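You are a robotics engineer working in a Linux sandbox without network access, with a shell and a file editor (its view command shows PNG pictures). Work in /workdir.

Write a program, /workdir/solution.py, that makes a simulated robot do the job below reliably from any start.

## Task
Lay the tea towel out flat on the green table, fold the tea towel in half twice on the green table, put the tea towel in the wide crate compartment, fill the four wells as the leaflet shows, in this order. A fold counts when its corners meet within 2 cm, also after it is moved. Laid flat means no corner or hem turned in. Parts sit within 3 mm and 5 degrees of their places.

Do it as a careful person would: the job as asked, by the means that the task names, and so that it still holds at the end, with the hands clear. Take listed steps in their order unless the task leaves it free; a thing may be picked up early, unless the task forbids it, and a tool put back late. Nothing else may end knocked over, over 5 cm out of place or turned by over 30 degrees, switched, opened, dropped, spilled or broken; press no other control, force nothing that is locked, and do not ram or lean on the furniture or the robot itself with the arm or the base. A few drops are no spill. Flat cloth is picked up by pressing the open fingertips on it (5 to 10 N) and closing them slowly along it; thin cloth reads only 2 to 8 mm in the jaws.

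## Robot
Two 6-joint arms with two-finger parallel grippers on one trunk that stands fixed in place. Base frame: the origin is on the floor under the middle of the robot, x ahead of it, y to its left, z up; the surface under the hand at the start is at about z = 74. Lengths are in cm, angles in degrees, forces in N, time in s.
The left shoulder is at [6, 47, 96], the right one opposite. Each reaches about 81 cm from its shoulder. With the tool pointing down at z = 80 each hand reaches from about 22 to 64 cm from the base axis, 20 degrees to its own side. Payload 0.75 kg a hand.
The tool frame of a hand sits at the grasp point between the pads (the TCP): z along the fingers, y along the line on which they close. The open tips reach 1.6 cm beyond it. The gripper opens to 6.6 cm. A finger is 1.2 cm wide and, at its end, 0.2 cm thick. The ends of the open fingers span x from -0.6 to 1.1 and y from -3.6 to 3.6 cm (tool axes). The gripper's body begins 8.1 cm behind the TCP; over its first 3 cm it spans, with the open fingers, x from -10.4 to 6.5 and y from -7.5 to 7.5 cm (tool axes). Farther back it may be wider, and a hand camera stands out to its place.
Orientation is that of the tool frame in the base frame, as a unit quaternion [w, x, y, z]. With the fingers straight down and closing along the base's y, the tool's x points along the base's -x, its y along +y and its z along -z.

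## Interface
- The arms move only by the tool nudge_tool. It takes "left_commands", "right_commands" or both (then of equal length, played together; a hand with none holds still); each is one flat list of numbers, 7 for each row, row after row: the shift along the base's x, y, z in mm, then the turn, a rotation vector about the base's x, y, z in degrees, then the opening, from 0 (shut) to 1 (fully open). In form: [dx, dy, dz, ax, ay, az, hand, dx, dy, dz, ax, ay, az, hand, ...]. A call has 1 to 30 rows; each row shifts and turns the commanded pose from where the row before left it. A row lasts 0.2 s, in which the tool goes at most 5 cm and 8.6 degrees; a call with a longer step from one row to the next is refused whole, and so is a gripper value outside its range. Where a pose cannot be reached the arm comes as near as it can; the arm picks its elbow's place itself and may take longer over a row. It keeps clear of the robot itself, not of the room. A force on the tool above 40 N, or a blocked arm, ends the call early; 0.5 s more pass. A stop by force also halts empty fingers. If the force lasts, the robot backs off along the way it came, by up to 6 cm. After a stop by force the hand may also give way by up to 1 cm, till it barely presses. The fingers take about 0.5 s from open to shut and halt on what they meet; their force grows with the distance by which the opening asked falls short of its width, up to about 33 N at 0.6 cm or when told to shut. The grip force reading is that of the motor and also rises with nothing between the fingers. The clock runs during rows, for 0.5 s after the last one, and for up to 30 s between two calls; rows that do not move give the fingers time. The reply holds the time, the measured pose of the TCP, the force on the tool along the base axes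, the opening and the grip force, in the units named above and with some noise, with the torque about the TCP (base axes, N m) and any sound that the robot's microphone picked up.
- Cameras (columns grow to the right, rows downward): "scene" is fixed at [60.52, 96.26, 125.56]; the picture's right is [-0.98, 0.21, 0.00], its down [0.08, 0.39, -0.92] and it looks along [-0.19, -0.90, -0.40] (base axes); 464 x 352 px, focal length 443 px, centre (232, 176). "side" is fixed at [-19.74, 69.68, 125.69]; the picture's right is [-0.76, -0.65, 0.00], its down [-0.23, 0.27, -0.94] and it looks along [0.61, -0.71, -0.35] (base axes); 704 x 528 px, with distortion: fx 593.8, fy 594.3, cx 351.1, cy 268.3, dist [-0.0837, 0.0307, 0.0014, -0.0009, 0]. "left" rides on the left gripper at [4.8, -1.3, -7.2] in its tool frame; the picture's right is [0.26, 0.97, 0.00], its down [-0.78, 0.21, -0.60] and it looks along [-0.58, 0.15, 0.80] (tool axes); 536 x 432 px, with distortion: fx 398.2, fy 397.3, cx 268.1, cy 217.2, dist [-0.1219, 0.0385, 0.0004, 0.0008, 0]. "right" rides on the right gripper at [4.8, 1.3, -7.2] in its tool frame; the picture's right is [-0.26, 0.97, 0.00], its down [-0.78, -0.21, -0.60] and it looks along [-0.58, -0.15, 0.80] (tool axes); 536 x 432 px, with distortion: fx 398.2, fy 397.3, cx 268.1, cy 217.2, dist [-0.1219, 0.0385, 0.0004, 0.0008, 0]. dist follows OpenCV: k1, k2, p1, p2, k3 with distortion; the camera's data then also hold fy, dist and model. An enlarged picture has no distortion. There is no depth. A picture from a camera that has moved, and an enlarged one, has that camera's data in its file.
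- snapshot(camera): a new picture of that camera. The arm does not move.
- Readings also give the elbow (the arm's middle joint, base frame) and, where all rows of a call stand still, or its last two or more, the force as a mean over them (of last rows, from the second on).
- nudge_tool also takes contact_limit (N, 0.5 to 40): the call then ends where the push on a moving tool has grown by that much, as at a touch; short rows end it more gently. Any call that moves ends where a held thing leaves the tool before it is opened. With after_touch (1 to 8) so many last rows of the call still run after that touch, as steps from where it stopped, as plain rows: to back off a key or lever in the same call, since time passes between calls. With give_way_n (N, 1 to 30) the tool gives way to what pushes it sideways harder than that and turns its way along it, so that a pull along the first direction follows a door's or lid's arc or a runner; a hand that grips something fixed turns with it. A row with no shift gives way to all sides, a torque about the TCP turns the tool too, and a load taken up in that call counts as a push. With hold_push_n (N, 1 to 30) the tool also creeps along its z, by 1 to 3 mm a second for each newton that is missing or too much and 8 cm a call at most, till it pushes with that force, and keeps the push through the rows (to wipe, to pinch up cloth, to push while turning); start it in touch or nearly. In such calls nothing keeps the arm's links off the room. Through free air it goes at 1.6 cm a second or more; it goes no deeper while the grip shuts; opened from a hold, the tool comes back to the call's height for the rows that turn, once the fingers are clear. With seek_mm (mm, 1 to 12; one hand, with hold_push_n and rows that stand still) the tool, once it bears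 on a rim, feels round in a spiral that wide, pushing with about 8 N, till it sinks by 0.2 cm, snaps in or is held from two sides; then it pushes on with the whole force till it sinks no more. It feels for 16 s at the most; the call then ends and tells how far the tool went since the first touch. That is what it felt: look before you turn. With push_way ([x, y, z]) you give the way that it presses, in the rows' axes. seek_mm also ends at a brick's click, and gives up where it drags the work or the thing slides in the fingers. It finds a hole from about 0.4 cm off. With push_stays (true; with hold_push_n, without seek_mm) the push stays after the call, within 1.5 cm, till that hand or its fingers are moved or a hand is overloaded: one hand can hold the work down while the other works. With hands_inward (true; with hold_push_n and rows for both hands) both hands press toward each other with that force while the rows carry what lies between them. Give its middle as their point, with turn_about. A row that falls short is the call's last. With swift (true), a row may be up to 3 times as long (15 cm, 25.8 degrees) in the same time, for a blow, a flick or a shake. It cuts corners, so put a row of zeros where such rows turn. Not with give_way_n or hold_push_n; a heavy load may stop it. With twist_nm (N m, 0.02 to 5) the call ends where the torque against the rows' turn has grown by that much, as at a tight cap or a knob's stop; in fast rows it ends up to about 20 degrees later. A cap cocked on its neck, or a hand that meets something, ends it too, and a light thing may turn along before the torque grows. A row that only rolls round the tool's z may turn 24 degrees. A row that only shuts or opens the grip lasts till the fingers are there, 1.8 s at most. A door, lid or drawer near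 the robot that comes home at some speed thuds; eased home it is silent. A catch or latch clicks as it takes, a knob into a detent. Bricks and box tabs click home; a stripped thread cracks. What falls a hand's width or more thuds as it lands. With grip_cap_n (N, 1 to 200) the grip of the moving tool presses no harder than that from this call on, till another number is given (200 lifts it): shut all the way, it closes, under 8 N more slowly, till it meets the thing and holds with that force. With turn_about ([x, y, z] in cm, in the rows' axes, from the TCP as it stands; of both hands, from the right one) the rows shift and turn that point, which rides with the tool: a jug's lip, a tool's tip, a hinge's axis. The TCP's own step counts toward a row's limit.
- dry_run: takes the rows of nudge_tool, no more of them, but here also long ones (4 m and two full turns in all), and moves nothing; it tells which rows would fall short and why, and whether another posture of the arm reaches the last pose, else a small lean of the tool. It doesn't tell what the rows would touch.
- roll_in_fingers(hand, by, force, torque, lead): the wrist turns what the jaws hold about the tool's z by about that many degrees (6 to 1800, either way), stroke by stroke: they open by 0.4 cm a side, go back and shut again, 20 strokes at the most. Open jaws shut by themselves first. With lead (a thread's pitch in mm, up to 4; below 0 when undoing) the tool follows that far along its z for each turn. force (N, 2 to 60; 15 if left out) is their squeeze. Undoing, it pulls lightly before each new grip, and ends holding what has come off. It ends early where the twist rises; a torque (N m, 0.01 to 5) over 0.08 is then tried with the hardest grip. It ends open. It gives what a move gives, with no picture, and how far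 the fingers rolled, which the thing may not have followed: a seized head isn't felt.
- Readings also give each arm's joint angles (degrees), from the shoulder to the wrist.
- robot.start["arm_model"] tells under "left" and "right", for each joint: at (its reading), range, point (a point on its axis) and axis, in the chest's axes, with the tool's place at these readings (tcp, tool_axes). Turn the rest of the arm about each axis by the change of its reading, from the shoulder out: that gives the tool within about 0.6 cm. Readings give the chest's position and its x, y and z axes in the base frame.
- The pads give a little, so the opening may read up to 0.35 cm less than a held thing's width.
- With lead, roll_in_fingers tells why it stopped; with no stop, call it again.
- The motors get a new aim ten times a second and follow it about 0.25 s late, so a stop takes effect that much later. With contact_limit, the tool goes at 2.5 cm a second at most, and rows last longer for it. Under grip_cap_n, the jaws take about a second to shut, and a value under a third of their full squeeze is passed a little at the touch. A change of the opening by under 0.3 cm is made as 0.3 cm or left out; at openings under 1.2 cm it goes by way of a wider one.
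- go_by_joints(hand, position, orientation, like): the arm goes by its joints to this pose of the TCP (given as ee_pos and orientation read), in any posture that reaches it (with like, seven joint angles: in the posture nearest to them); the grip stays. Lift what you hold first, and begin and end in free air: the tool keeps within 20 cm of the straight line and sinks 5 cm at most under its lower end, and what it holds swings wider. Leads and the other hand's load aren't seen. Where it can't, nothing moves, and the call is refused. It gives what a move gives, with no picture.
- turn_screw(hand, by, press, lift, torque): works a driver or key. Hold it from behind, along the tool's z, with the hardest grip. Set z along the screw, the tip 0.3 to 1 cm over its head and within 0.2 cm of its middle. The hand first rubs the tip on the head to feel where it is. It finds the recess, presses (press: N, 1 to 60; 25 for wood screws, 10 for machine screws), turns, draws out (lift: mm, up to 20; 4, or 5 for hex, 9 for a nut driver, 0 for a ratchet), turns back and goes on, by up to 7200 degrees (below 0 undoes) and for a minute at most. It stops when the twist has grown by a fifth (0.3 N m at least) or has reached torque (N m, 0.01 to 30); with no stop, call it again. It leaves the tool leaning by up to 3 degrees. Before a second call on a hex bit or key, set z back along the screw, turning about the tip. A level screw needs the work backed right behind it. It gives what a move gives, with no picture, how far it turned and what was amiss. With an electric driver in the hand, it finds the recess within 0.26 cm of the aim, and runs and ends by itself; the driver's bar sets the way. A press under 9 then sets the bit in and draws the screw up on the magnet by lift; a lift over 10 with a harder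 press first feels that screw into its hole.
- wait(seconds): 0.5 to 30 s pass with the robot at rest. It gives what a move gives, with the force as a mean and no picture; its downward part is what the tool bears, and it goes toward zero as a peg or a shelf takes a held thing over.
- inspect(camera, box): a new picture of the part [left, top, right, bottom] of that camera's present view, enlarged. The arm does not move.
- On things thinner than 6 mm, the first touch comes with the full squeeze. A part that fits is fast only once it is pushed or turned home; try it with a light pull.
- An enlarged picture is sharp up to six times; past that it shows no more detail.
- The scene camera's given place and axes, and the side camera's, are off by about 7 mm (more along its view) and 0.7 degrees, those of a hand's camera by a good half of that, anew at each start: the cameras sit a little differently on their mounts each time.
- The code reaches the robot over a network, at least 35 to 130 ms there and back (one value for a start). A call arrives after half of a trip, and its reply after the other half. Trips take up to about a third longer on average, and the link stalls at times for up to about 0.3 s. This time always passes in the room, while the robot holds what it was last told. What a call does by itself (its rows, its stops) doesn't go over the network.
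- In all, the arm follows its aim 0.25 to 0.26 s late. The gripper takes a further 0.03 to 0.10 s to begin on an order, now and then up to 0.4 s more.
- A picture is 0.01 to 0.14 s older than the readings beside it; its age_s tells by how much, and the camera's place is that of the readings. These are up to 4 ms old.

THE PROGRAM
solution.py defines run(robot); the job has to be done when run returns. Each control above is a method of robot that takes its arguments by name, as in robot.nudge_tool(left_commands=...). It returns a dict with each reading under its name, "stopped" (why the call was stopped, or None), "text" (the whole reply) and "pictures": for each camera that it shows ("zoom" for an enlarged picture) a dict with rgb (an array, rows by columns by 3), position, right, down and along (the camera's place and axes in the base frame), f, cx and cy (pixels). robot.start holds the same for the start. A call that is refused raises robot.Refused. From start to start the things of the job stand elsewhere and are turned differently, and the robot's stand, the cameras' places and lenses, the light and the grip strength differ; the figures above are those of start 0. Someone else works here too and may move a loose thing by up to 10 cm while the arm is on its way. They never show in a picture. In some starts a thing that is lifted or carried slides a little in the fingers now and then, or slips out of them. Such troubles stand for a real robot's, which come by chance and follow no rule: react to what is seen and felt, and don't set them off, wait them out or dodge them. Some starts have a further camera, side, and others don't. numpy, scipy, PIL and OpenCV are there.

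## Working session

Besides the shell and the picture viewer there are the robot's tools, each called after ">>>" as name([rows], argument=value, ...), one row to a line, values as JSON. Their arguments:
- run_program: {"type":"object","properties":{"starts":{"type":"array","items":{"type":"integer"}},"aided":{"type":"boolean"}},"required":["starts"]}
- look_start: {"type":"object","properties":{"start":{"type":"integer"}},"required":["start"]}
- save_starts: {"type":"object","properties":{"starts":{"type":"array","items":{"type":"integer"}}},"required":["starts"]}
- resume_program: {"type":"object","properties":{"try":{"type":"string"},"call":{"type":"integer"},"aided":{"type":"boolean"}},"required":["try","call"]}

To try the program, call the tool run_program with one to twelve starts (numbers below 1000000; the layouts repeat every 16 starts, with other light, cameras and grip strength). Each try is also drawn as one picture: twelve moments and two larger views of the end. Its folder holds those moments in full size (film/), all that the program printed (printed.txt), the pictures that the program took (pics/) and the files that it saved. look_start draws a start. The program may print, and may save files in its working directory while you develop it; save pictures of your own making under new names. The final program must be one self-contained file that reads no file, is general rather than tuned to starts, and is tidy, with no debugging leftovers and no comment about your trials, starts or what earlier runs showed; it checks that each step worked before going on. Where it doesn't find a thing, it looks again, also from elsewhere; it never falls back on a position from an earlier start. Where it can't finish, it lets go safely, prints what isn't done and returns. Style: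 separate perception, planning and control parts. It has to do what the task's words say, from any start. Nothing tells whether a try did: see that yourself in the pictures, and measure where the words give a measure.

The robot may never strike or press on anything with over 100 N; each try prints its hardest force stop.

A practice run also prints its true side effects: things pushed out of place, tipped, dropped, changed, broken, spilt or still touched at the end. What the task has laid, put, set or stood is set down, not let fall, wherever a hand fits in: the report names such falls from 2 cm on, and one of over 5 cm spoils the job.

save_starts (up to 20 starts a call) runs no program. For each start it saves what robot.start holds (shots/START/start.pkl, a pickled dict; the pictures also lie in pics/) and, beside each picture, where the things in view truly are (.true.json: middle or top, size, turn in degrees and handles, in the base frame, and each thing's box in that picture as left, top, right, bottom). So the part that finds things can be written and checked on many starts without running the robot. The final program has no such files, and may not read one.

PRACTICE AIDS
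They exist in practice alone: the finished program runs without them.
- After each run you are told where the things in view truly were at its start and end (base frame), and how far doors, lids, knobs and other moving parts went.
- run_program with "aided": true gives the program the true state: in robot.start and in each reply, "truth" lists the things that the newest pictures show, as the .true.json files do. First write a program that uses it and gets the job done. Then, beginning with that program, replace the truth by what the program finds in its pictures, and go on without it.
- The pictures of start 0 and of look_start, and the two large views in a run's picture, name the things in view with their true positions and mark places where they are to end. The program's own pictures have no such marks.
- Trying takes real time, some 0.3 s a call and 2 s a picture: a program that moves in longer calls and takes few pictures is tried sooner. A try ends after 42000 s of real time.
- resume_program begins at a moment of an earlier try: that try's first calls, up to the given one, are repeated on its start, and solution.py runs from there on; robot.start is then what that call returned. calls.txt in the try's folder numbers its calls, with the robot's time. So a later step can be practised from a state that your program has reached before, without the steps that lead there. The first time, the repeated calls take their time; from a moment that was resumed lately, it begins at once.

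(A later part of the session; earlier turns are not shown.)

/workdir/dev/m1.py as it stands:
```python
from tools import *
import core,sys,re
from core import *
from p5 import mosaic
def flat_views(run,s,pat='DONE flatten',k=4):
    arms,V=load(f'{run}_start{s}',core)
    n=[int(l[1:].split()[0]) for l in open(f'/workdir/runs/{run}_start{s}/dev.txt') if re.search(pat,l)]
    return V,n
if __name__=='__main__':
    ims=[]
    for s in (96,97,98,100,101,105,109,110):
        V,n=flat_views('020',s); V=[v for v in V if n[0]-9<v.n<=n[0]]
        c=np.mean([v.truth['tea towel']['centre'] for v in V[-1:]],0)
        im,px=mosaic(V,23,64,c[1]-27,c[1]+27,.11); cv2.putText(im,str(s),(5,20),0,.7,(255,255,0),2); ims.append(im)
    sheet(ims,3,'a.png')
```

>>> run_program(starts=[144,145,146,147,148,149,150,151,153,154,157,158], aided=true)

```text
start 144: the program ran to its end; ended at 628 s after 444 calls; force stops 0; side effects: none; picture: runs/026_start144/film.png
truly, at the start (base frame, cm): tea towel middle [50.5, -1.8, 75.9], its own corners [[42.8, 6.0, 74.1], [51.4, 5.0, 74.1], [61.1, 6.0, 74.1], [52.5, -19.1, 74.2]], 28% lying open; green table top [54.9, -14.0, 74.0], turned 90.0 degrees; wide crate compartment top [42.0, -40.5, 74.5], turned -90.0 degrees; candle tin middle [71.5, 28.7, 76.8], turned -127.0 degrees; wax melt bar middle [50.0, 11.7, 77.7], turned -149.0 degrees; blue matchbox middle [51.9, 35.8, 76.8], turned 110.0 degrees; small oil bottle middle [39.9, 23.8, 77.8], turned 53.0 degrees
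truly, at the end (base frame, cm): tea towel middle [43.5, -39.8, 75.6], its own corners [[44.6, -41.4, 74.6], [50.8, -46.6, 74.6], [53.2, -47.1, 74.9], [54.5, -45.3, 74.6]], 23% lying open; green table top [54.9, -14.0, 74.0], turned 90.0 degrees; wide crate compartment top [42.0, -40.5, 74.5], turned -90.0 degrees; candle tin middle [71.5, 28.7, 76.8], turned -127.0 degrees; wax melt bar middle [60.8, 37.9, 77.7], turned 165.0 degrees; blue matchbox middle [54.1, 41.4, 76.8], turned 180.0 degrees; small oil bottle middle [54.4, 33.7, 77.8], turned 71.0 degrees; gift crate middle [42.0, -44.0, 75.8], turned -90.0 degrees

start 145: the program ran to its end; ended at 904 s after 654 calls; force stops 0; side effects: none; picture: runs/026_start145/film.png
truly, at the start (base frame, cm): tea towel middle [45.1, -7.6, 75.8], its own corners [[36.3, -1.5, 74.1], [44.1, -1.4, 74.1], [51.6, 3.2, 74.1], [53.2, -23.7, 74.2]], 29% lying open; green table top [54.9, -19.0, 74.0], turned 90.0 degrees; wide crate compartment top [42.0, -45.5, 74.5], turned -90.0 degrees; candle tin middle [57.5, 0.9, 76.8], turned 67.0 degrees; wax melt bar middle [54.2, 16.1, 77.7], turned 75.0 degrees; blue matchbox middle [39.7, 16.6, 76.8], turned -89.0 degrees; small oil bottle middle [34.4, 24.8, 77.8], turned -76.0 degrees
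truly, at the end (base frame, cm): tea towel middle [42.3, -44.3, 75.3], its own corners [[48.5, -50.3, 74.6], [52.8, -49.5, 74.6], [54.4, -49.8, 74.7], [53.1, -51.6, 75.0]], 26% lying open; green table top [54.9, -19.0, 74.0], turned 90.0 degrees; wide crate compartment top [42.0, -45.5, 74.5], turned -90.0 degrees; candle tin middle [66.5, 36.0, 76.8], turned 37.0 degrees; wax melt bar middle [53.4, 28.3, 77.7], turned 151.0 degrees; blue matchbox middle [60.3, 32.5, 76.8], turned 2.0 degrees; small oil bottle middle [53.5, 36.2, 77.8], turned -47.0 degrees; gift crate middle [42.0, -49.0, 75.8], turned -90.0 degrees; leaflet middle [71.5, -45.0, 87.3], turned -81.0 degrees
Stopped: the towel does not lie folded inside the compartment. Not done: put it in the crate, put the candle tin in its well, put the wax melt bar in its well, put the matchbox in its well, put the oil bottle in its well.

start 146: the program ran to its end; ended at 687 s after 478 calls; force stops 0; side effects: none; picture: runs/026_start146/film.png
truly, at the start (base frame, cm): tea towel middle [40.2, 4.6, 76.0], its own corners [[38.1, 15.3, 74.1], [43.4, 9.9, 74.1], [56.4, 0.1, 76.7], [33.0, -10.7, 74.3]], 27% lying open; green table top [54.9, -4.0, 74.0], turned 90.0 degrees; wide crate compartment top [42.0, -30.5, 74.5], turned -90.0 degrees; candle tin middle [48.5, 20.3, 76.8], turned 151.0 degrees; wax melt bar middle [69.0, 23.9, 77.7], turned 103.0 degrees; blue matchbox middle [47.5, 49.8, 76.8], turned 152.0 degrees; small oil bottle middle [30.1, 22.2, 77.8], turned -166.0 degrees; gift crate middle [42.0, -34.0, 75.8], turned -90.0 degrees
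truly, at the end (base frame, cm): tea towel middle [46.0, -26.6, 76.5], its own corners [[44.0, -21.4, 74.6], [47.3, -12.1, 74.1], [56.1, -23.0, 74.1], [52.6, -37.4, 74.6]], 29% lying open; wide crate compartment top [42.0, -30.5, 74.5], turned -90.0 degrees; candle tin middle [60.2, 51.7, 76.8], turned -178.0 degrees; wax melt bar middle [56.8, 40.3, 77.7], turned 45.0 degrees; blue matchbox middle [53.9, 47.0, 76.8], turned 180.0 degrees; small oil bottle middle [63.1, 44.3, 77.8], turned -135.0 degrees; gift crate middle [42.0, -34.0, 75.8], turned -90.0 degrees; leaflet middle [72.6, -39.8, 87.3], turned -85.0 degrees
Stopped: the towel does not lie folded inside the compartment. Not done: put it in the crate, put the candle tin in its well, put the wax melt bar in its well, put the matchbox in its well, put the oil bottle in its well.

start 147: the program ran to its end; ended at 740 s after 523 calls; force stops 0; side effects: none; picture: runs/026_start147/film.png
truly, at the start (base frame, cm): tea towel middle [43.0, 4.9, 75.8], its own corners [[34.0, 12.1, 74.1], [42.1, 11.3, 74.1], [55.5, 14.3, 74.1], [46.7, -12.0, 74.1]], 29% lying open; green table top [54.9, -4.0, 74.0], turned 90.0 degrees; wide crate compartment top [42.0, -30.5, 74.5], turned -90.0 degrees; candle tin middle [43.8, 35.1, 76.8], turned 0.0 degrees; wax melt bar middle [58.6, 25.2, 77.7], turned -157.0 degrees; blue matchbox middle [29.1, 26.2, 76.8], turned 148.0 degrees; small oil bottle middle [48.1, 42.6, 77.8], turned -111.0 degrees; gift crate middle [42.0, -34.0, 75.8], turned -90.0 degrees
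truly, at the end (base frame, cm): tea towel middle [43.7, 13.0, 74.4], its own corners [[57.7, -10.2, 74.1], [31.0, -6.2, 76.6], [35.4, 34.6, 74.1], [57.0, 32.8, 76.4]], 88% lying open; green table top [54.9, -4.0, 74.0], turned 90.0 degrees; wide crate compartment top [42.0, -30.5, 74.5], turned -90.0 degrees; candle tin middle [58.5, 40.4, 76.8], turned -18.0 degrees; wax melt bar middle [61.3, 50.8, 77.7], turned 179.0 degrees; blue matchbox middle [65.2, 44.6, 76.8], turned -120.0 degrees; small oil bottle middle [54.6, 46.8, 77.8], turned -135.0 degrees
704, in flatten
    hem, pull = self.choose_hem(towel)
                ~~~~~~~~~~~~~~~^^^^^^^
  File "solution.py", line 2210, in limited
    if state['n'] > 7: raise KeyboardInterrupt
                       ^^^^^^^^^^^^^^^^^^^^^^^
KeyboardInterrupt

start 148: the program ran to its end; ended at 410 s after 260 calls; force stops 0; side effects: none; picture: runs/026_start148/film.png
truly, at the start (base frame, cm): tea towel middle [43.8, -0.7, 75.9], its own corners [[40.7, 9.6, 74.1], [47.0, 5.1, 74.1], [60.6, -2.7, 74.1], [37.7, -12.9, 74.1]], 26% lying open; green table top [54.9, -14.0, 74.0], turned 90.0 degrees; wide crate compartment top [42.0, -40.5, 74.5], turned -90.0 degrees; candle tin middle [64.4, 16.4, 76.8], turned -4.0 degrees; wax melt bar middle [56.0, 16.7, 77.7], turned 164.0 degrees; blue matchbox middle [50.9, 38.7, 76.8], turned 65.0 degrees; small oil bottle middle [30.1, 7.4, 77.8], turned 166.0 degrees
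truly, at the end (base frame, cm): tea towel middle [36.2, 36.2, 76.3], its own corners [[48.0, 34.1, 74.1], [31.6, 34.7, 74.1], [31.8, 32.2, 74.8], [31.4, 37.2, 74.1]], 17% lying open; green table top [54.9, -14.0, 74.0], turned 90.0 degrees; wide crate compartment top [42.0, -40.5, 74.5], turned -90.0 degrees; candle tin middle [61.0, 37.2, 76.8], turned 44.0 degrees; wax melt bar middle [54.8, 32.8, 77.7], turned 166.0 degrees; blue matchbox middle [54.6, 40.6, 76.8], turned 90.0 degrees; small oil bottle middle [63.5, 30.2, 77.8], turned -173.0 degrees
704, in flatten
    hem, pull = self.choose_hem(towel)
                ~~~~~~~~~~~~~~~^^^^^^^
  File "solution.py", line 2210, in limited
    if state['n'] > 7: raise KeyboardInterrupt
                       ^^^^^^^^^^^^^^^^^^^^^^^
KeyboardInterrupt

start 149: the program ran to its end; ended at 448 s after 312 calls; force stops 0; side effects: none; picture: runs/026_start149/film.png
truly, at the start (base frame, cm): tea towel middle [46.5, 11.8, 75.9], its own corners [[38.0, 18.8, 74.1], [46.6, 19.0, 74.1], [59.7, 20.2, 76.7], [50.5, -5.7, 74.1]], 28% lying open; green table top [55.0, -4.0, 74.0], turned 90.0 degrees; wide crate compartment top [42.0, -30.5, 74.5], turned -90.0 degrees; candle tin middle [59.0, 48.4, 76.8], turned -82.0 degrees; wax melt bar middle [28.0, 35.3, 77.7], turned -161.0 degrees; blue matchbox middle [40.5, 21.9, 76.8], turned -156.0 degrees; small oil bottle middle [34.4, 40.6, 77.8], turned -174.0 degrees; gift crate middle [42.0, -34.0, 75.8], turned -90.0 degrees
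truly, at the end (base frame, cm): tea towel middle [41.4, 11.9, 74.2], its own corners [[56.6, -10.7, 74.1], [29.5, -6.7, 74.1], [30.4, 33.8, 74.1], [55.8, 34.6, 74.1]], 86% lying open; green table top [55.0, -4.0, 74.0], turned 90.0 degrees; wide crate compartment top [42.0, -30.5, 74.5], turned -90.0 degrees; candle tin middle [59.0, 48.4, 76.8], turned -82.0 degrees; wax melt bar middle [60.3, 40.6, 77.7], turned 150.0 degrees; blue matchbox middle [66.2, 45.5, 76.8], turned -165.0 degrees; small oil bottle middle [53.4, 43.8, 77.8], turned -160.0 degrees; gift crate middle [42.0, -34.0, 75.8], turned -90.0 degrees
704, in flatten
    hem, pull = self.choose_hem(towel)
                ~~~~~~~~~~~~~~~^^^^^^^
  File "solution.py", line 2210, in limited
    if state['n'] > 7: raise KeyboardInterrupt
                       ^^^^^^^^^^^^^^^^^^^^^^^
KeyboardInterrupt

start 150: the program ran to its end; ended at 562 s after 433 calls; force stops 0; side effects: none; picture: runs/026_start150/film.png
truly, at the start (base frame, cm): tea towel middle [41.2, -7.5, 76.1], its own corners [[38.7, 3.1, 74.1], [44.6, -3.3, 74.1], [57.5, -8.8, 74.1], [32.8, -22.6, 74.1]], 29% lying open; green table top [54.9, -14.0, 74.0], turned 90.0 degrees; wide crate compartment top [42.0, -40.5, 74.5], turned -90.0 degrees; candle tin middle [32.9, 11.3, 76.8], turned 174.0 degrees; wax melt bar middle [48.1, 15.2, 77.7], turned 45.0 degrees; blue matchbox middle [60.3, 23.0, 76.8], turned -25.0 degrees; small oil bottle middle [54.2, 32.1, 77.8], turned -123.0 degrees; gift crate middle [42.0, -44.0, 75.8], turned -90.0 degrees
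truly, at the end (base frame, cm): tea towel middle [37.3, -0.5, 74.7], its own corners [[26.6, 24.1, 74.1], [53.0, 12.8, 75.3], [32.5, -22.7, 74.8], [26.0, -18.2, 74.4]], 59% lying open; green table top [54.9, -14.0, 74.0], turned 90.0 degrees; wide crate compartment top [42.0, -40.5, 74.5], turned -90.0 degrees; candle tin middle [63.2, 30.4, 76.8], turned -173.0 degrees; wax melt bar middle [60.1, 37.4, 77.7], turned -15.0 degrees; blue matchbox middle [53.2, 41.2, 76.8], turned 0.0 degrees; small oil bottle middle [54.2, 32.1, 77.8], turned -123.0 degrees; gift crate middle [42.0, -44.0, 75.8], turned -90.0 degrees; leaflet middle [72.0, -43.5, 87.3], turned -94.0 degrees
704, in flatten
    hem, pull = self.choose_hem(towel)
                ~~~~~~~~~~~~~~~^^^^^^^
  File "solution.py", line 2210, in limited
    if state['n'] > 7: raise KeyboardInterrupt
                       ^^^^^^^^^^^^^^^^^^^^^^^
KeyboardInterrupt

start 151: the program ran to its end; ended at 623 s after 475 calls; force stops 0; side effects: none; picture: runs/026_start151/film.png
truly, at the start (base frame, cm): tea towel middle [49.7, 1.8, 76.2], its own corners [[46.1, 12.2, 74.1], [52.5, 6.8, 74.1], [59.0, 3.2, 75.4], [42.0, -9.7, 74.1]], 24% lying open; green table top [55.0, -14.0, 74.0], turned 90.0 degrees; wide crate compartment top [42.0, -40.5, 74.5], turned -90.0 degrees; candle tin middle [39.1, 13.1, 76.8], turned 41.0 degrees; wax melt bar middle [36.2, 33.6, 77.7], turned 130.0 degrees; blue matchbox middle [31.2, 22.8, 76.8], turned -164.0 degrees; small oil bottle middle [69.1, 20.7, 77.8], turned -74.0 degrees; gift crate middle [42.0, -44.0, 75.8], turned -90.0 degrees
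truly, at the end (base frame, cm): tea towel middle [45.8, 1.3, 74.3], its own corners [[60.7, -20.3, 74.1], [33.5, -20.0, 74.1], [29.7, 23.7, 74.4], [60.9, 24.0, 74.3]], 92% lying open; green table top [55.0, -14.0, 74.0], turned 90.0 degrees; wide crate compartment top [42.0, -40.5, 74.5], turned -90.0 degrees; candle tin middle [63.6, 30.4, 76.8], turned 54.0 degrees; wax melt bar middle [54.8, 41.1, 77.7], turned 180.0 degrees; blue matchbox middle [60.9, 37.5, 76.8], turned 165.0 degrees; small oil bottle middle [54.4, 33.5, 77.8], turned -39.0 degrees; gift crate middle [42.0, -44.0, 75.8], turned -90.0 degrees
704, in flatten
    hem, pull = self.choose_hem(towel)
                ~~~~~~~~~~~~~~~^^^^^^^
  File "solution.py", line 2210, in limited
    if state['n'] > 7: raise KeyboardInterrupt
                       ^^^^^^^^^^^^^^^^^^^^^^^
KeyboardInterrupt

start 153: the program ran to its end; ended at 732 s after 532 calls; force stops 0; side effects: none; picture: runs/026_start153/film.png
truly, at the start (base frame, cm): tea towel middle [44.6, -1.0, 75.9], its own corners [[40.7, 9.1, 74.1], [46.8, 5.4, 74.1], [59.8, 1.9, 74.1], [38.5, -13.9, 74.1]], 25% lying open; green table top [54.9, -14.0, 74.0], turned 90.0 degrees; wide crate compartment top [42.0, -40.5, 74.5], turned -90.0 degrees; candle tin middle [51.6, 21.7, 76.8], turned -177.0 degrees; wax melt bar middle [44.8, 36.0, 77.7], turned 108.0 degrees; blue matchbox middle [31.3, 6.9, 76.8], turned 66.0 degrees; small oil bottle middle [27.1, 30.3, 77.8], turned 178.0 degrees; gift crate middle [42.0, -44.0, 75.8], turned -90.0 degrees; leaflet middle [71.6, -34.4, 87.3], turned -88.0 degrees
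truly, at the end (base frame, cm): tea towel middle [46.5, -35.5, 76.8], its own corners [[49.9, -29.0, 78.1], [47.4, -20.4, 74.4], [57.3, -31.2, 74.1], [48.1, -42.8, 74.6]], 27% lying open; green table top [54.9, -14.0, 74.0], turned 90.0 degrees; wide crate compartment top [42.0, -40.5, 74.5], turned -90.0 degrees; candle tin middle [53.5, 33.0, 76.8], turned 148.0 degrees; wax melt bar middle [53.9, 41.3, 77.7], turned 180.0 degrees; blue matchbox middle [63.0, 30.4, 76.8], turned 150.0 degrees; small oil bottle middle [60.2, 37.3, 77.8], turned -138.0 degrees; gift crate middle [42.0, -44.0, 75.8], turned -90.0 degrees; leaflet middle [71.6, -34.4, 87.3], turned -88.0 degrees
Stopped: the towel does not lie folded inside the compartment. Not done: put it in the crate, put the candle tin in its well, put the wax melt bar in its well, put the matchbox in its well, put the oil bottle in its well.

start 154: the program ran to its end; ended at 518 s after 384 calls; force stops 0; side effects: none; picture: runs/026_start154/film.png
truly, at the start (base frame, cm): tea towel middle [52.2, -3.0, 76.0], its own corners [[44.2, 4.8, 74.1], [53.2, 3.2, 74.1], [62.9, 4.0, 74.1], [55.2, -19.0, 74.2]], 25% lying open; green table top [54.9, -14.0, 74.0], turned 90.0 degrees; wide crate compartment top [42.0, -40.5, 74.5], turned -90.0 degrees; candle tin middle [47.9, 34.7, 76.8], turned -151.0 degrees; wax melt bar middle [49.2, 20.3, 77.7], turned -132.0 degrees; blue matchbox middle [60.8, 35.5, 76.8], turned -52.0 degrees; small oil bottle middle [26.5, 8.3, 77.8], turned -20.0 degrees; gift crate middle [42.0, -44.0, 75.8], turned -90.0 degrees
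truly, at the end (base frame, cm): tea towel middle [43.9, 1.6, 74.2], its own corners [[59.6, -21.4, 74.1], [30.6, -17.7, 74.1], [27.8, 24.3, 74.1], [59.3, 24.5, 74.6]], 99% lying open; green table top [54.9, -14.0, 74.0], turned 90.0 degrees; wide crate compartment top [42.0, -40.5, 74.5], turned -90.0 degrees; candle tin middle [54.3, 41.3, 76.8], turned -144.0 degrees; wax melt bar middle [54.0, 31.5, 77.7], turned 165.0 degrees; blue matchbox middle [60.8, 35.5, 76.8], turned -52.0 degrees; small oil bottle middle [65.9, 41.6, 77.8], turned 129.0 degrees; gift crate middle [42.0, -44.0, 75.8], turned -90.0 degrees
704, in flatten
    hem, pull = self.choose_hem(towel)
                ~~~~~~~~~~~~~~~^^^^^^^
  File "solution.py", line 2210, in limited
    if state['n'] > 7: raise KeyboardInterrupt
                       ^^^^^^^^^^^^^^^^^^^^^^^
KeyboardInterrupt

start 157: the program ran to its end; ended at 508 s after 346 calls; force stops 0; side effects: none; picture: runs/026_start157/film.png
truly, at the start (base frame, cm): tea towel middle [49.9, -14.3, 75.9], its own corners [[42.2, -5.7, 74.1], [50.3, -7.8, 74.1], [63.3, -6.8, 74.2], [51.3, -31.2, 74.2]], 29% lying open; wide crate compartment top [47.0, -45.5, 74.5], turned -90.0 degrees; candle tin middle [60.8, 4.1, 76.8], turned 57.0 degrees; wax melt bar middle [50.7, 18.4, 77.7], turned 163.0 degrees; blue matchbox middle [30.3, 14.5, 76.8], turned 159.0 degrees; small oil bottle middle [43.6, 35.8, 77.8], turned 35.0 degrees; gift crate middle [47.0, -49.0, 75.8], turned -90.0 degrees
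truly, at the end (base frame, cm): tea towel middle [40.2, -3.5, 74.3], its own corners [[53.8, -26.0, 74.9], [29.3, -25.0, 75.0], [26.3, 18.5, 74.1], [54.2, 19.5, 74.1]], 82% lying open; green table top [59.9, -19.0, 74.0], turned 90.0 degrees; wide crate compartment top [47.0, -45.5, 74.5], turned -90.0 degrees; candle tin middle [65.3, 25.6, 76.8], turned 57.0 degrees; wax melt bar middle [55.7, 28.3, 77.7], turned 165.0 degrees; blue matchbox middle [62.1, 32.5, 76.8], turned -180.0 degrees; small oil bottle middle [55.6, 36.1, 77.8], turned 33.0 degrees
704, in flatten
    hem, pull = self.choose_hem(towel)
                ~~~~~~~~~~~~~~~^^^^^^^
  File "solution.py", line 2210, in limited
    if state['n'] > 7: raise KeyboardInterrupt
                       ^^^^^^^^^^^^^^^^^^^^^^^
KeyboardInterrupt

start 158: the program ran to its end; ended at 524 s after 402 calls; force stops 0; side effects: none; picture: runs/026_start158/film.png
truly, at the start (base frame, cm): tea towel middle [46.5, -15.2, 76.1], its own corners [[42.3, -4.9, 74.1], [49.4, -10.0, 74.1], [59.2, -13.1, 76.9], [40.0, -28.5, 74.2]], 25% lying open; green table top [54.9, -24.0, 74.0], turned 90.0 degrees; wide crate compartment top [42.0, -50.5, 74.5], turned -90.0 degrees; candle tin middle [41.5, 27.8, 76.8], turned 133.0 degrees; wax melt bar middle [37.9, 5.7, 77.7], turned -30.0 degrees; blue matchbox middle [49.1, 9.1, 76.8], turned -135.0 degrees; small oil bottle middle [28.9, 15.4, 77.8], turned -178.0 degrees; gift crate middle [42.0, -54.0, 75.8], turned -90.0 degrees; leaflet middle [67.6, -57.9, 87.3], turned -89.0 degrees
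truly, at the end (base frame, cm): tea towel middle [34.3, -4.5, 74.6], its own corners [[26.8, -25.2, 74.3], [25.1, -20.8, 75.6], [27.2, 20.1, 74.3], [52.8, 9.3, 74.1]], 56% lying open; green table top [54.9, -24.0, 74.0], turned 90.0 degrees; wide crate compartment top [42.0, -50.5, 74.5], turned -90.0 degrees; candle tin middle [53.8, 31.1, 76.8], turned 149.0 degrees; wax melt bar middle [69.8, 26.0, 77.7], turned -29.0 degrees; blue matchbox middle [59.1, 25.9, 76.8], turned -119.0 degrees; small oil bottle middle [64.2, 31.3, 77.8], turned -107.0 degrees
704, in flatten
    hem, pull = self.choose_hem(towel)
                ~~~~~~~~~~~~~~~^^^^^^^
  File "solution.py", line 2210, in limited
    if state['n'] > 7: raise KeyboardInterrupt
                       ^^^^^^^^^^^^^^^^^^^^^^^
KeyboardInterrupt
```

```bash
cd /workdir/dev; cat st.py g2.py n1.py; for s in 144 145 146 147 148 149 150 151 153 154 157 158; do echo == $s; grep -E "variant|CYCLE|MISM|UNFOLD|FAILURE|STAGE (flatten|fold_across|pack)|\] hem" ../runs/026_start$s/dev.txt | sed -E 's/\[([0-9]+) [0-9]+s [0-9]+r\]/\1/; s/array//g' | cut -c1-110 | tr '\n' ';' | cut -c1-1500; echo; done
```

```text
import sys,re
run,stage,pat=sys.argv[1:4]
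for s in sys.argv[4:]:
    on=False; print('==',s)
    for l in open(f'/workdir/runs/{run}_start{s}/dev.txt'):
        if ' STAGE ' in l: on=bool(re.search(stage,l))
        if on and re.search(pat,l):
            l=re.sub(r' \d+s \d+r\]',']',l.strip()); l=l.replace('array(','').replace('])',']').replace("'",''); l=re.sub(r', 74\.[12]\]',']',l); l=re.sub(r'(\d\.\d)\d+',r'\1',l) if ' op ' not in l and 'err' not in l else l
            print(re.sub(r'[ ,]+',' ',l).replace('[ ','[').replace(' ]',']')[:210])
import sys,re,ast,numpy as np
np.set_printoptions(precision=1,suppress=True,linewidth=200)
run,stage=sys.argv[1:3]
for s in sys.argv[3:]:
    on=False; print('==',s)
    for l in open(f'/workdir/runs/{run}_start{s}/dev.txt'):
        if ' STAGE ' in l: on=stage in l
        m=re.search(r'\] (\S+) open (\S+) top (\S+) (\[\[.*\]\])',l)
        if on and m:
            C=np.array(ast.literal_eval(m.group(4))); f=lambda v:re.sub(r'\[ +','[',re.sub(' +',' ',str(v)))
            if 'length' in stage: print(' ',m.group(1),f(C[1]),f(C[2]),'R',f(C[0]-C[1]),'L',f(C[3]-C[2]))
            else: print(' ',m.group(1),f(C[1]),'%.1f'%np.linalg.norm(C[:,None]-C,axis=-1).max(),*[f(c-C[1]) for c in C[[0,3,2]]],'top',m.group(3))
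        elif on and re.search(r'FAIL|NOTE|\] (pinched|held) [lr] ',l): print('   ',re.sub(r' +',' ',re.sub(r'^\[[^]]*\] ','',l.strip()))[:110])
"""n1.py RUN starts: mosaics of every laid towel (after each lay_out)"""
from m1 import *
ims=[]; run=sys.argv[1]; cols=0; rows=[]
for s in sys.argv[2:]:
    arms,V=load(f'{run}_start{s}',core); row=[]; on=laid=False
    for l in open(f'/workdir/runs/{run}_start{s}/dev.txt'):
        if 'STAGE' in l: on='flatten' in l
        if on and re.search(r'\] (ironed|opened) ',l): laid=int(l[1:].split()[0])
        if on and laid and ' seen ' in l:
            n=int(l[1:].split()[0]); W=[v for v in V if laid<v.n<=n]; c=W[-1].truth['tea towel']['centre']
            im,px=mosaic(W,22,65,c[1]-27,c[1]+27,.135); cv2.putText(im,f'{s}',(5,20),0,.7,(255,255,0),2); row.append(im); laid=False
    ims+=row
sheet(ims,4,'a.png')
== 144
0 variant helper (2.3, 3.4) scoop 5.6 0.4;72 STAGE flatten;77 hem [([61.11,  5.47]), ([ 52.5 , -19.11])] 30.75 pull [-9.82  7.  ];88 hem [([59.12,  7.45]), ([ 40.89, -13.77])] 31.25 pull [-3.97 11.  ];141 CYCLE 0 width 3.4 inset 1.4 far 0;168 MISMATCH 0.9433981132056587;168 UNFOLD;204 STAGE flatten again;204 hem [([56.35, 24.68]), ([ 56.98, -19.89])] 44.75 pull [-2.2 -4. ];239 CYCLE 1 width 4.2 inset 2.6 far 0;264 MISMATCH 0.8774964387392149;264 UNFOLD;300 STAGE flatten again;300 hem [([54.97, 25.91]), ([ 56.13, -19.3 ])] 45.5 pull [-2.31 -3.  ];337 CYCLE 2 width 5.2 inset 1.4 far 1;362 MISMATCH 0.8944271909999143;362 STAGE fold_across;399 STAGE pack;

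== 145
0 variant helper (2.3, 5.5) scoop 5.6 0.4;86 STAGE flatten;91 hem [([51.87,  2.65]), ([ 53.28, -23.86])] 31.25 pull [-4.84  5.  ];101 hem [([54.38,  4.85]), ([ 47.9 , -21.58])] 31.25 pull [-3.04  8.  ];153 CYCLE 0 width 4.2 inset 2.6 far 0;179 MISMATCH 4.1158231254513336;179 UNFOLD;222 STAGE flatten again;222 hem [([25.44, 18.53]), ([ 26.25, -23.55])] 42.5 pull [-0.  0.];260 CYCLE 1 width 5.2 inset 1.4 far 1;287 MISMATCH 3.4899856733230314;287 UNFOLD;323 STAGE flatten again;323 hem [([28.78, 20.42]), ([ 30.73, -24.47])] 45.25 pull [-0.15  0.  ];363 hem [([57.18, 16.57]), ([ 52.99, -28.14])] 45.25 pull [-3.9  3. ];401 CYCLE 2 width 3.4 inset 2.6 far 1;437 MISMATCH 3.0033314835362415;437 UNFOLD;474 STAGE flatten again;474 hem [([25.71, 19.26]), ([ 29.23, -25.7 ])] 45.25 pull [-0.15  0.  ];513 hem [([26.33, 19.83]), ([ 26.57, -25.8 ])] 45.75 pull [0.29 0.  ];549 CYCLE 3 width 4.2 inset 1.4 far 0;576 MISMATCH 1.6031219541881438;576 STAGE fold_across;612 STAGE pack;653 FAILURE the towel does not lie folded inside the compartment ['<module>', 'practice', 'main', 'run', 'pack;

== 146
0 variant helper (2.3, 3.4) scoop 5.0 0.4;85 STAGE flatten;90 hem [([57.46, -0.26]), ([ 33.2 , -10.92])] 29.25 pull [-8.16 10.  ];141 hem [([56.19, 26.37]), ([ 44.29, -17.4 ])] 45.5 pull [-0.12  0.  ];176 CYCLE 0 width 5.2 inset 1.4 far 1;203 MISMATCH 3.349626844888854;203 UNFOLD;237 STAGE flatten again;237 hem [([57.23, 33.34]), ([ 56.44, -11.94])] 45.5 pull [ -2.47 -10.  ];272 CYCLE 1 width 3.4 inset 2.6 far 1;306 MISMATCH 4.785394445602163;306 UNFOLD;341 STAGE flatten again;341 hem [([56.85, 33.09]), ([ 57.03, -11.77])] 45.0 pull [ -3.34 -10.  ];375 CYCLE 2 width 4.2 inset 1.4 far 0;402 MISMATCH 0.8062257748298567;402 STAGE fold_across;436 STAGE pack;477 FAILURE the towel does not lie folded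 inside the compartment ['<module>', 'practice', 'main', 'run', 'pack;

== 147
0 variant helper (2.3, 5.5) scoop 5.0 0.4;83 STAGE flatten;88 hem [([55.33, 14.54]), ([ 46.99, -11.62])] 31.0 pull [-1.64  1.  ];143 hem [([54.8 , 25.85]), ([ 44.02, -17.  ])] 44.5 pull [0.38 0.  ];159 FAILURE the right hand cannot reach [57. -9. 76.] ['flatten', 'lay_out', 'unpinch', 'wipe', 'track'];170 CYCLE 0 width 3.4 inset 2.6 far 1;196 MISMATCH 1.6673332000533094;196 UNFOLD;229 STAGE flatten again;229 hem [([27.  , 35.05]), ([ 26.81, -10.29])] 45.5 pull [-0.2  0. ];263 CYCLE 1 width 4.2 inset 1.4 far 0;288 MISMATCH 1.6340134638368116;288 UNFOLD;322 STAGE flatten again;322 hem [([27.61, 34.81]), ([25.14, -9.49])] 45.0 pull [-0.21  0.  ];357 CYCLE 2 width 5.2 inset 2.6 far 0;380 MISMATCH 4.604345773288534;380 UNFOLD;414 STAGE flatten again;414 hem [([27.76, 33.72]), ([ 31.25, -10.78])] 45.0 pull [0.15 0.  ];456 hem [([28.92, 34.43]), ([ 26.62, -11.06])] 46.0 pull [0.5 0. ];496 hem [([53.58, 31.66]), ([ 49.89, -12.8 ])] 45.25 pull [-1.59 -1.  ];512 FAILURE the right hand cannot reach [57. -9. 76.] ['flatten', 'lay_out', 'unpinch', 'wipe', 'track'];    TAP = robot; variant(number()); job(robot);

== 148
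0 variant helper (2.3, 3.4) scoop 5.6 0.7;86 STAGE flatten;91 hem [([60.36, -2.27]), ([ 37.76, -12.75])] 29.75 pull [-9.34 14.  ];109 hem [([31.22, 23.66]), ([35.46, -8.94])] 43.25 pull [0. 0.];125 FAILURE the towel was lost or caught on its way ['main', 'run', 'flatten', 'lay_out', 'carry'];132 hem [([47.91, 33.15]), ([31.42, 10.25])] 42.5 pull [-3.7 -8. ];144 hem [([45.17, 23.35]), ([27.64,  2.81])] 40.5 pull [-0.54  0.  ];158 FAILURE a pinch missed the towel ['main', 'run', 'flatten', 'take_long_hem', 'pinch'];165 hem [([44.43, 18.92]), ([27.45,  2.81])] 36.5 pull [-0.1  0. ];198 FAILURE a pinch missed the towel ['run', 'flatten', 'take_long_hem', 'take_trailing_corner', 'pinch'];207 hem [([44.97, 37.29]), ([28.81, 28.17])] 31.25 pull [  0. -25.];218 hem [([45.38, 11.36]), ([28.81,  3.42])] 30.5 pull [ 0. -2.];251 FAILURE a pinch missed the towel ['run', 'flatten', 'take_long_hem', 'take_trailing_corner', 'pinch'];    TAP = robot; variant(number()); job(robot);

== 149
0 variant helper (2.3, 5.5) scoop 5.6 0.7;71 STAGE flatten;76 hem [([62.24, 19.95]), ([51.31, -6.01])] 30.25 pull [-7.97 -2.  ];87 hem [([53.93, 18.4 ]), ([42.24, -8.38])] 31.0 pull [0.45 0.  ];136 hem [([56.52, 30.05]), ([ 50.62, -14.62])] 45.25 pull [-1. -1.];172 hem [([29.08, 34.68]), ([28.19, -9.47])] 44.25 pull [-0.1  0. ];208 hem [([30.85, 34.16]), ([ 30.52, -11.71])] 46.5 pull [-0.14  0.  ];242 hem [([52.08, 33.5 ]), ([ 48.97, -10.19])] 44.75 pull [-1.01 -3.  ];278 hem [([30.09, 32.93]), ([ 32.54, -11.72])] 45.25 pull [-0.15  0.  ];    TAP = robot; variant(number()); job(robot);

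== 150
0 variant helper (2.3, 3.4) scoop 5.0 0.7;71 STAGE flatten;76 hem [([57.42, -9.12]), ([ 32.9 , -22.65])] 30.75 pull [-8.5 19. ];88 hem [([24.41, 21.63]), ([53.01, -7.98])] 48.25 pull [  0. -12.];123 hem [([57.07, 25.98]), ([ 59.24, -17.91])] 44.75 pull [-5.81 -4.  ];157 hem [([53.36, 27.6 ]), ([37.92, -5.79])] 45.0 pull [-0.49  0.  ];195 hem [([29.9 , 19.62]), ([ 28.2 , -23.58])] 44.5 pull [-0.02  0.  ];235 CYCLE 0 width 3.4 inset 1.4 far 1;260 MISMATCH 2.9883105594967874;260 UNFOLD;295 STAGE flatten again;295 hem [([55.63, 23.58]), ([ 57.52, -21.14])] 45.5 pull [-2.68 -3.  ];333 CYCLE 1 width 4.2 inset 2.6 far 1;359 FAILURE the first fold is not even ['<module>', 'practice', 'main', 'run', 'cycles', 'fold_lengthwise'];360 MISMATCH 2.701851217221258;360 UNFOLD;398 STAGE flatten again;398 hem [([28.35, 23.14]), ([ 26.69, -20.21])] 44.0 pull [0.5 0. ];    TAP = robot; variant(number()); job(robot);

== 151
0 variant helper (2.3, 5.5) scoop 5.0 0.7;86 STAGE flatten;91 hem [([63.92,  1.99]), ([41.89, -9.58])] 30.75 pull [-13.7   9. ];103 hem [([58.98,  8.71]), ([37.07, -6.  ])] 31.0 pull [-2.05  7.  ];157 hem [([58.05, 24.32]), ([ 57.16, -20.44])] 45.0 pull [-2.22 -2.  ];193 hem [([34.77, 27.2 ]), ([ 30.29, -16.67])] 44.25 pull [-0.41  0.  ];230 CYCLE 0 width 4.2 inset 2.6 far 1;257 MISMATCH 2.81424945589406;257 UNFOLD;293 STAGE flatten again;293 CYCLE 1 width 5.2 inset 1.4 far 0;320 MISMATCH 3.5902646142032526;320 UNFOLD;358 STAGE flatten again;358 hem [([61.03, 20.11]), ([ 54.47, -24.17])] 45.0 pull [-3.85  7.  ];394 hem [([62.82, 23.86]), ([ 59.07, -20.55])] 44.75 pull [-5.76  1.  ];430 hem [([60.57, 23.86]), ([ 59.09, -21.23])] 45.25 pull [-4.9 -1. ];    TAP = robot; variant(number()); job(robot);

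== 153
0 variant helper (2.3, 5.5) scoop 5.6 0.4;83 STAGE flatten;88 hem [([59.17,  1.89]), ([ 38.83, -13.91])] 31.75 pull [-10.8   7. ];100 hem [([59.79,  2.46]), ([ 38.27, -14.  ])] 32.0 pull [-0.25 15.  ];150 hem [([57.7, 24.2]), ([ 57.85, -20.82])] 45.25 pull [-2.05 -3.  ];186 CYCLE 0 width 3.4 inset 2.6 far 0;220 MISMATCH 2.0149441679609854;220 UNFOLD;255 STAGE flatten again;255 hem [([26.11, 24.35]), ([ 27.27, -20.04])] 44.5 pull [-0.3  0. ];294 hem [([53.37, 27.15]), ([ 57.31, -17.39])] 45.0 pull [-1.6 -8. ];331 CYCLE 1 width 4.2 inset 1.4 far 1;356 MISMATCH 3.1953090617340907;356 UNFOLD;393 STAGE flatten again;393 hem [([29.08, 24.5 ]), ([ 26.41, -19.53])] 44.25 pull [0. 0.];430 CYCLE 2 width 5.2 inset 2.6 far 1;456 MISMATCH 1.2165525060596396;456 STAGE fold_across;490 STAGE pack;531 FAILURE the towel does not lie folded inside the compartment ['<module>', 'practice', 'main', 'run', 'pack;

== 154
0 variant helper (2.3, 3.4) scoop 5.0 0.4;72 STAGE flatten;77 hem [([62.96,  4.56]), ([ 55.55, -18.38])] 29.5 pull [-10.82   9.  ];89 hem [([63.6 ,  5.52]), ([ 45.96, -16.8 ])] 31.25 pull [-4.87 14.  ];142 hem [([30.64, 22.32]), ([ 25.23, -21.52])] 44.75 pull [0.34 0.  ];179 hem [([25.5 , 26.12]), ([ 23.99, -17.88])] 44.5 pull [0. 0.];215 hem [([55.16, 24.19]), ([ 54.56, -20.73])] 45.25 pull [-0.02 -2.  ];249 hem [([30.58, 26.11]), ([ 28.49, -18.94])] 45.25 pull [-0.02  0.  ];285 CYCLE 0 width 4.2 inset 1.4 far 1;312 MISMATCH 1.862793601019717;312 UNFOLD;348 STAGE flatten again;348 hem [([58.07, 24.06]), ([ 57.09, -20.99])] 45.25 pull [-2.29 -2.  ];    TAP = robot; variant(number()); job(robot);

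== 157
0 variant helper (2.3, 5.5) scoop 5.6 0.7;86 STAGE flatten;91 hem [([63.25, -7.01]), ([ 51.46, -31.18])] 30.75 pull [-7.95 24.  ];103 hem [([60.37,  8.07]), ([37.56, -8.47])] 31.0 pull [ 0. 10.];159 hem [([53.7 , 13.73]), ([ 52.9 , -31.68])] 45.75 pull [0. 6.];197 hem [([60.89, 19.79]), ([ 61.47, -25.68])] 45.75 pull [-1.  1.];234 hem [([60.98, 19.91]), ([ 62.9 , -24.91])] 45.25 pull [-1. -1.];272 hem [([61.06, 19.77]), ([ 64.21, -25.33])] 45.5 pull [-1.45 -2.  ];309 hem [([30.85, 17.69]), ([ 33.29, -25.85])] 44.0 pull [-0.26  0.  ];    TAP = robot; variant(number()); job(robot);

== 158
0 variant helper (2.3, 3.4) scoop 5.0 0.7;86 STAGE flatten;91 hem [([ 61.37, -14.77]), ([ 39.87, -28.76])] 29.25 pull [-13.3  23. ];101 hem [([54.99, -1.34]), ([ 28.64, -11.73])] 30.5 pull [-0.1 15. ];156 hem [([55.09, 15.71]), ([ 51.71, -29.32])] 45.5 pull [0. 6.];191 hem [([35.81, 21.13]), ([ 34.29, -23.23])] 44.5 pull [-0.08  0.  ];230 CYCLE 0 width 5.2 inset 1.4 far 1;257 MISMATCH 3.140063693621515;257 UNFOLD;294 STAGE flatten again;294 hem [([29.31, 19.68]), ([ 27.07, -24.09])] 44.0 pull [0.03 0.  ];330 hem [([26.84, 19.43]), ([ 26.24, -22.84])] 43.5 pull [-0.14  0.  ];366 hem [([26.86, 19.83]), ([ 27.47, -21.86])] 42.75 pull [0.5 0. ];    TAP = robot; variant(number()); job(robot);
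```

```bash
cd /workdir/dev; cp -r ../src src026; python3 n1.py 026 144 146 149 154 2>&1 | tail -3; python3 -c "
from PIL import Image; print(Image.open('/workdir/view/a.png').size)"; tail -1 ../runs/026_start145/dev.txt | cut -c1-60; cat m1.py tools.py | head -80
```

```text
(1600, 1595)
[653 902s 6498r] FAILURE the towel does not lie folded insid
from tools import *
import core,sys,re
from core import *
from p5 import mosaic
def flat_views(run,s,pat='DONE flatten',k=4):
    arms,V=load(f'{run}_start{s}',core)
    n=[int(l[1:].split()[0]) for l in open(f'/workdir/runs/{run}_start{s}/dev.txt') if re.search(pat,l)]
    return V,n
if __name__=='__main__':
    ims=[]
    for s in (96,97,98,100,101,105,109,110):
        V,n=flat_views('020',s); V=[v for v in V if n[0]-9<v.n<=n[0]]
        c=np.mean([v.truth['tea towel']['centre'] for v in V[-1:]],0)
        im,px=mosaic(V,23,64,c[1]-27,c[1]+27,.11); cv2.putText(im,str(s),(5,20),0,.7,(255,255,0),2); ims.append(im)
    sheet(ims,3,'a.png')
import pickle,json,glob,numpy as np,cv2
from PIL import Image
from scipy.spatial.transform import Rotation as Rot
def truth(s):
    seen={}
    for f in sorted(glob.glob(f'/workdir/shots/{s%16}/pics/*.true.json')):
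        for t in json.load(open(f))['things']: seen[t['name']]=t
    return seen
def start(s): return pickle.load(open(f'/workdir/shots/{s}/start.pkl','rb'))
def camR(p): return np.array([p['right'],p['down'],p['along']]).T
def proj(p,X,R=None,c=None):
    R=camR(p) if R is None else R; c=p['position'] if c is None else c
    Y=(np.asarray(X,float)-c)@R; x=Y[...,0]/Y[...,2]; y=Y[...,1]/Y[...,2]
    k1,k2,p1,p2,k3=p.get('dist',[0]*5); r2=x*x+y*y; k=1+k1*r2+k2*r2*r2
    return np.stack([p['f']*(x*k+2*p1*x*y+p2*(r2+2*x*x))+p['cx'],p.get('fy',p['f'])*(y*k+p1*(r2+2*y*y)+2*p2*x*y)+p['cy']],-1)
def shape(t):
    a,b,h=np.array(t['size'])/2; n=t['name']
    th=np.linspace(0,2*np.pi,48)
    if n=='candle tin': P=[(a*np.cos(u),a*np.sin(u),z) for u in th for z in(-h,h)]
    elif 'bottle' in n: P=[(r*np.cos(u),r*np.sin(u),z) for u in th for r,z in((a,-h),(a,1.0),(1.0,h))]
    else: P=[(x,y,z) for x in(-a,a) for y in(-b,b) for z in(-h,h)]
    return Rot.from_euler('z',t['yaw'],degrees=True).apply(P)+t['centre']
def sheet(ims,cols,out,scale=1):
    ims=[np.asarray(Image.open(i).convert('RGB')) if isinstance(i,str) else i for i in ims]
    ims=[np.dstack([i]*3) if i.ndim==2 else i for i in ims]
    if scale!=1: ims=[cv2.resize(i,None,fx=scale,fy=scale,interpolation=cv2.INTER_AREA if scale<1 else cv2.INTER_CUBIC) for i in ims]
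    h=max(i.shape[0] for i in ims); w=max(i.shape[1] for i in ims)
    W=np.zeros((h*((len(ims)+cols-1)//cols),w*cols,3),np.uint8)
    for k,i in enumerate(ims): W[(k//cols)*h:(k//cols)*h+i.shape[0],(k%cols)*w:(k%cols)*w+i.shape[1]]=i
    Image.fromarray(W).save('/workdir/view/'+out)
np.set_printoptions(precision=2,suppress=True,linewidth=220)
def load(run,core,cal=None):
    """views of a run, with the call number and the truth of the moment"""
    import os
    L=pickle.load(open(f'/workdir/runs/{run}/log.pkl','rb')); st=L[0][2]
    s=int(run.split('start')[1].split('_')[0])
    if 'arm_model' not in st: st=start(s%16)
    arms={h:core.Arm(h,st) for h in core.HANDS}
    f=f'/workdir/runs/{run}/cal.pkl'
    if not os.path.exists(f): f=f'/workdir/runs/005_start{s}/cal.pkl'
    for h,e in (cal or pickle.load(open(f,'rb'))).items(): arms[h].errors=e
    out=[]; last=L[0][2]; T={}
    for i,(n,kw,r) in enumerate(L):
        if 'left_ee_pos' in r: last=r
        T=dict(T,**{t['name']:t for t in r.get('truth',[])})
        if n=='snapshot' and kw['camera'] in core.HANDS:
            h=kw['camera']; v=core.View(r['pictures'][h],arms[h],np.array(last[h+'_joint angles'])[core.Arm.JOINTS],last[h+'_opening']); v.n=i; v.truth=T; out.append(v)
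    return arms,out
def rect(v,z,x0,x1,y0,y1,res=.2):
    X,Y=np.meshgrid(np.arange(x1,x0,-res),np.arange(y1,y0,-res),indexing='ij')
    u=v.project(np.dstack([X,Y,np.full_like(X,z)])).astype(np.float32)
    return cv2.remap(v.rgb,u[...,0],u[...,1],cv2.INTER_LINEAR)
```

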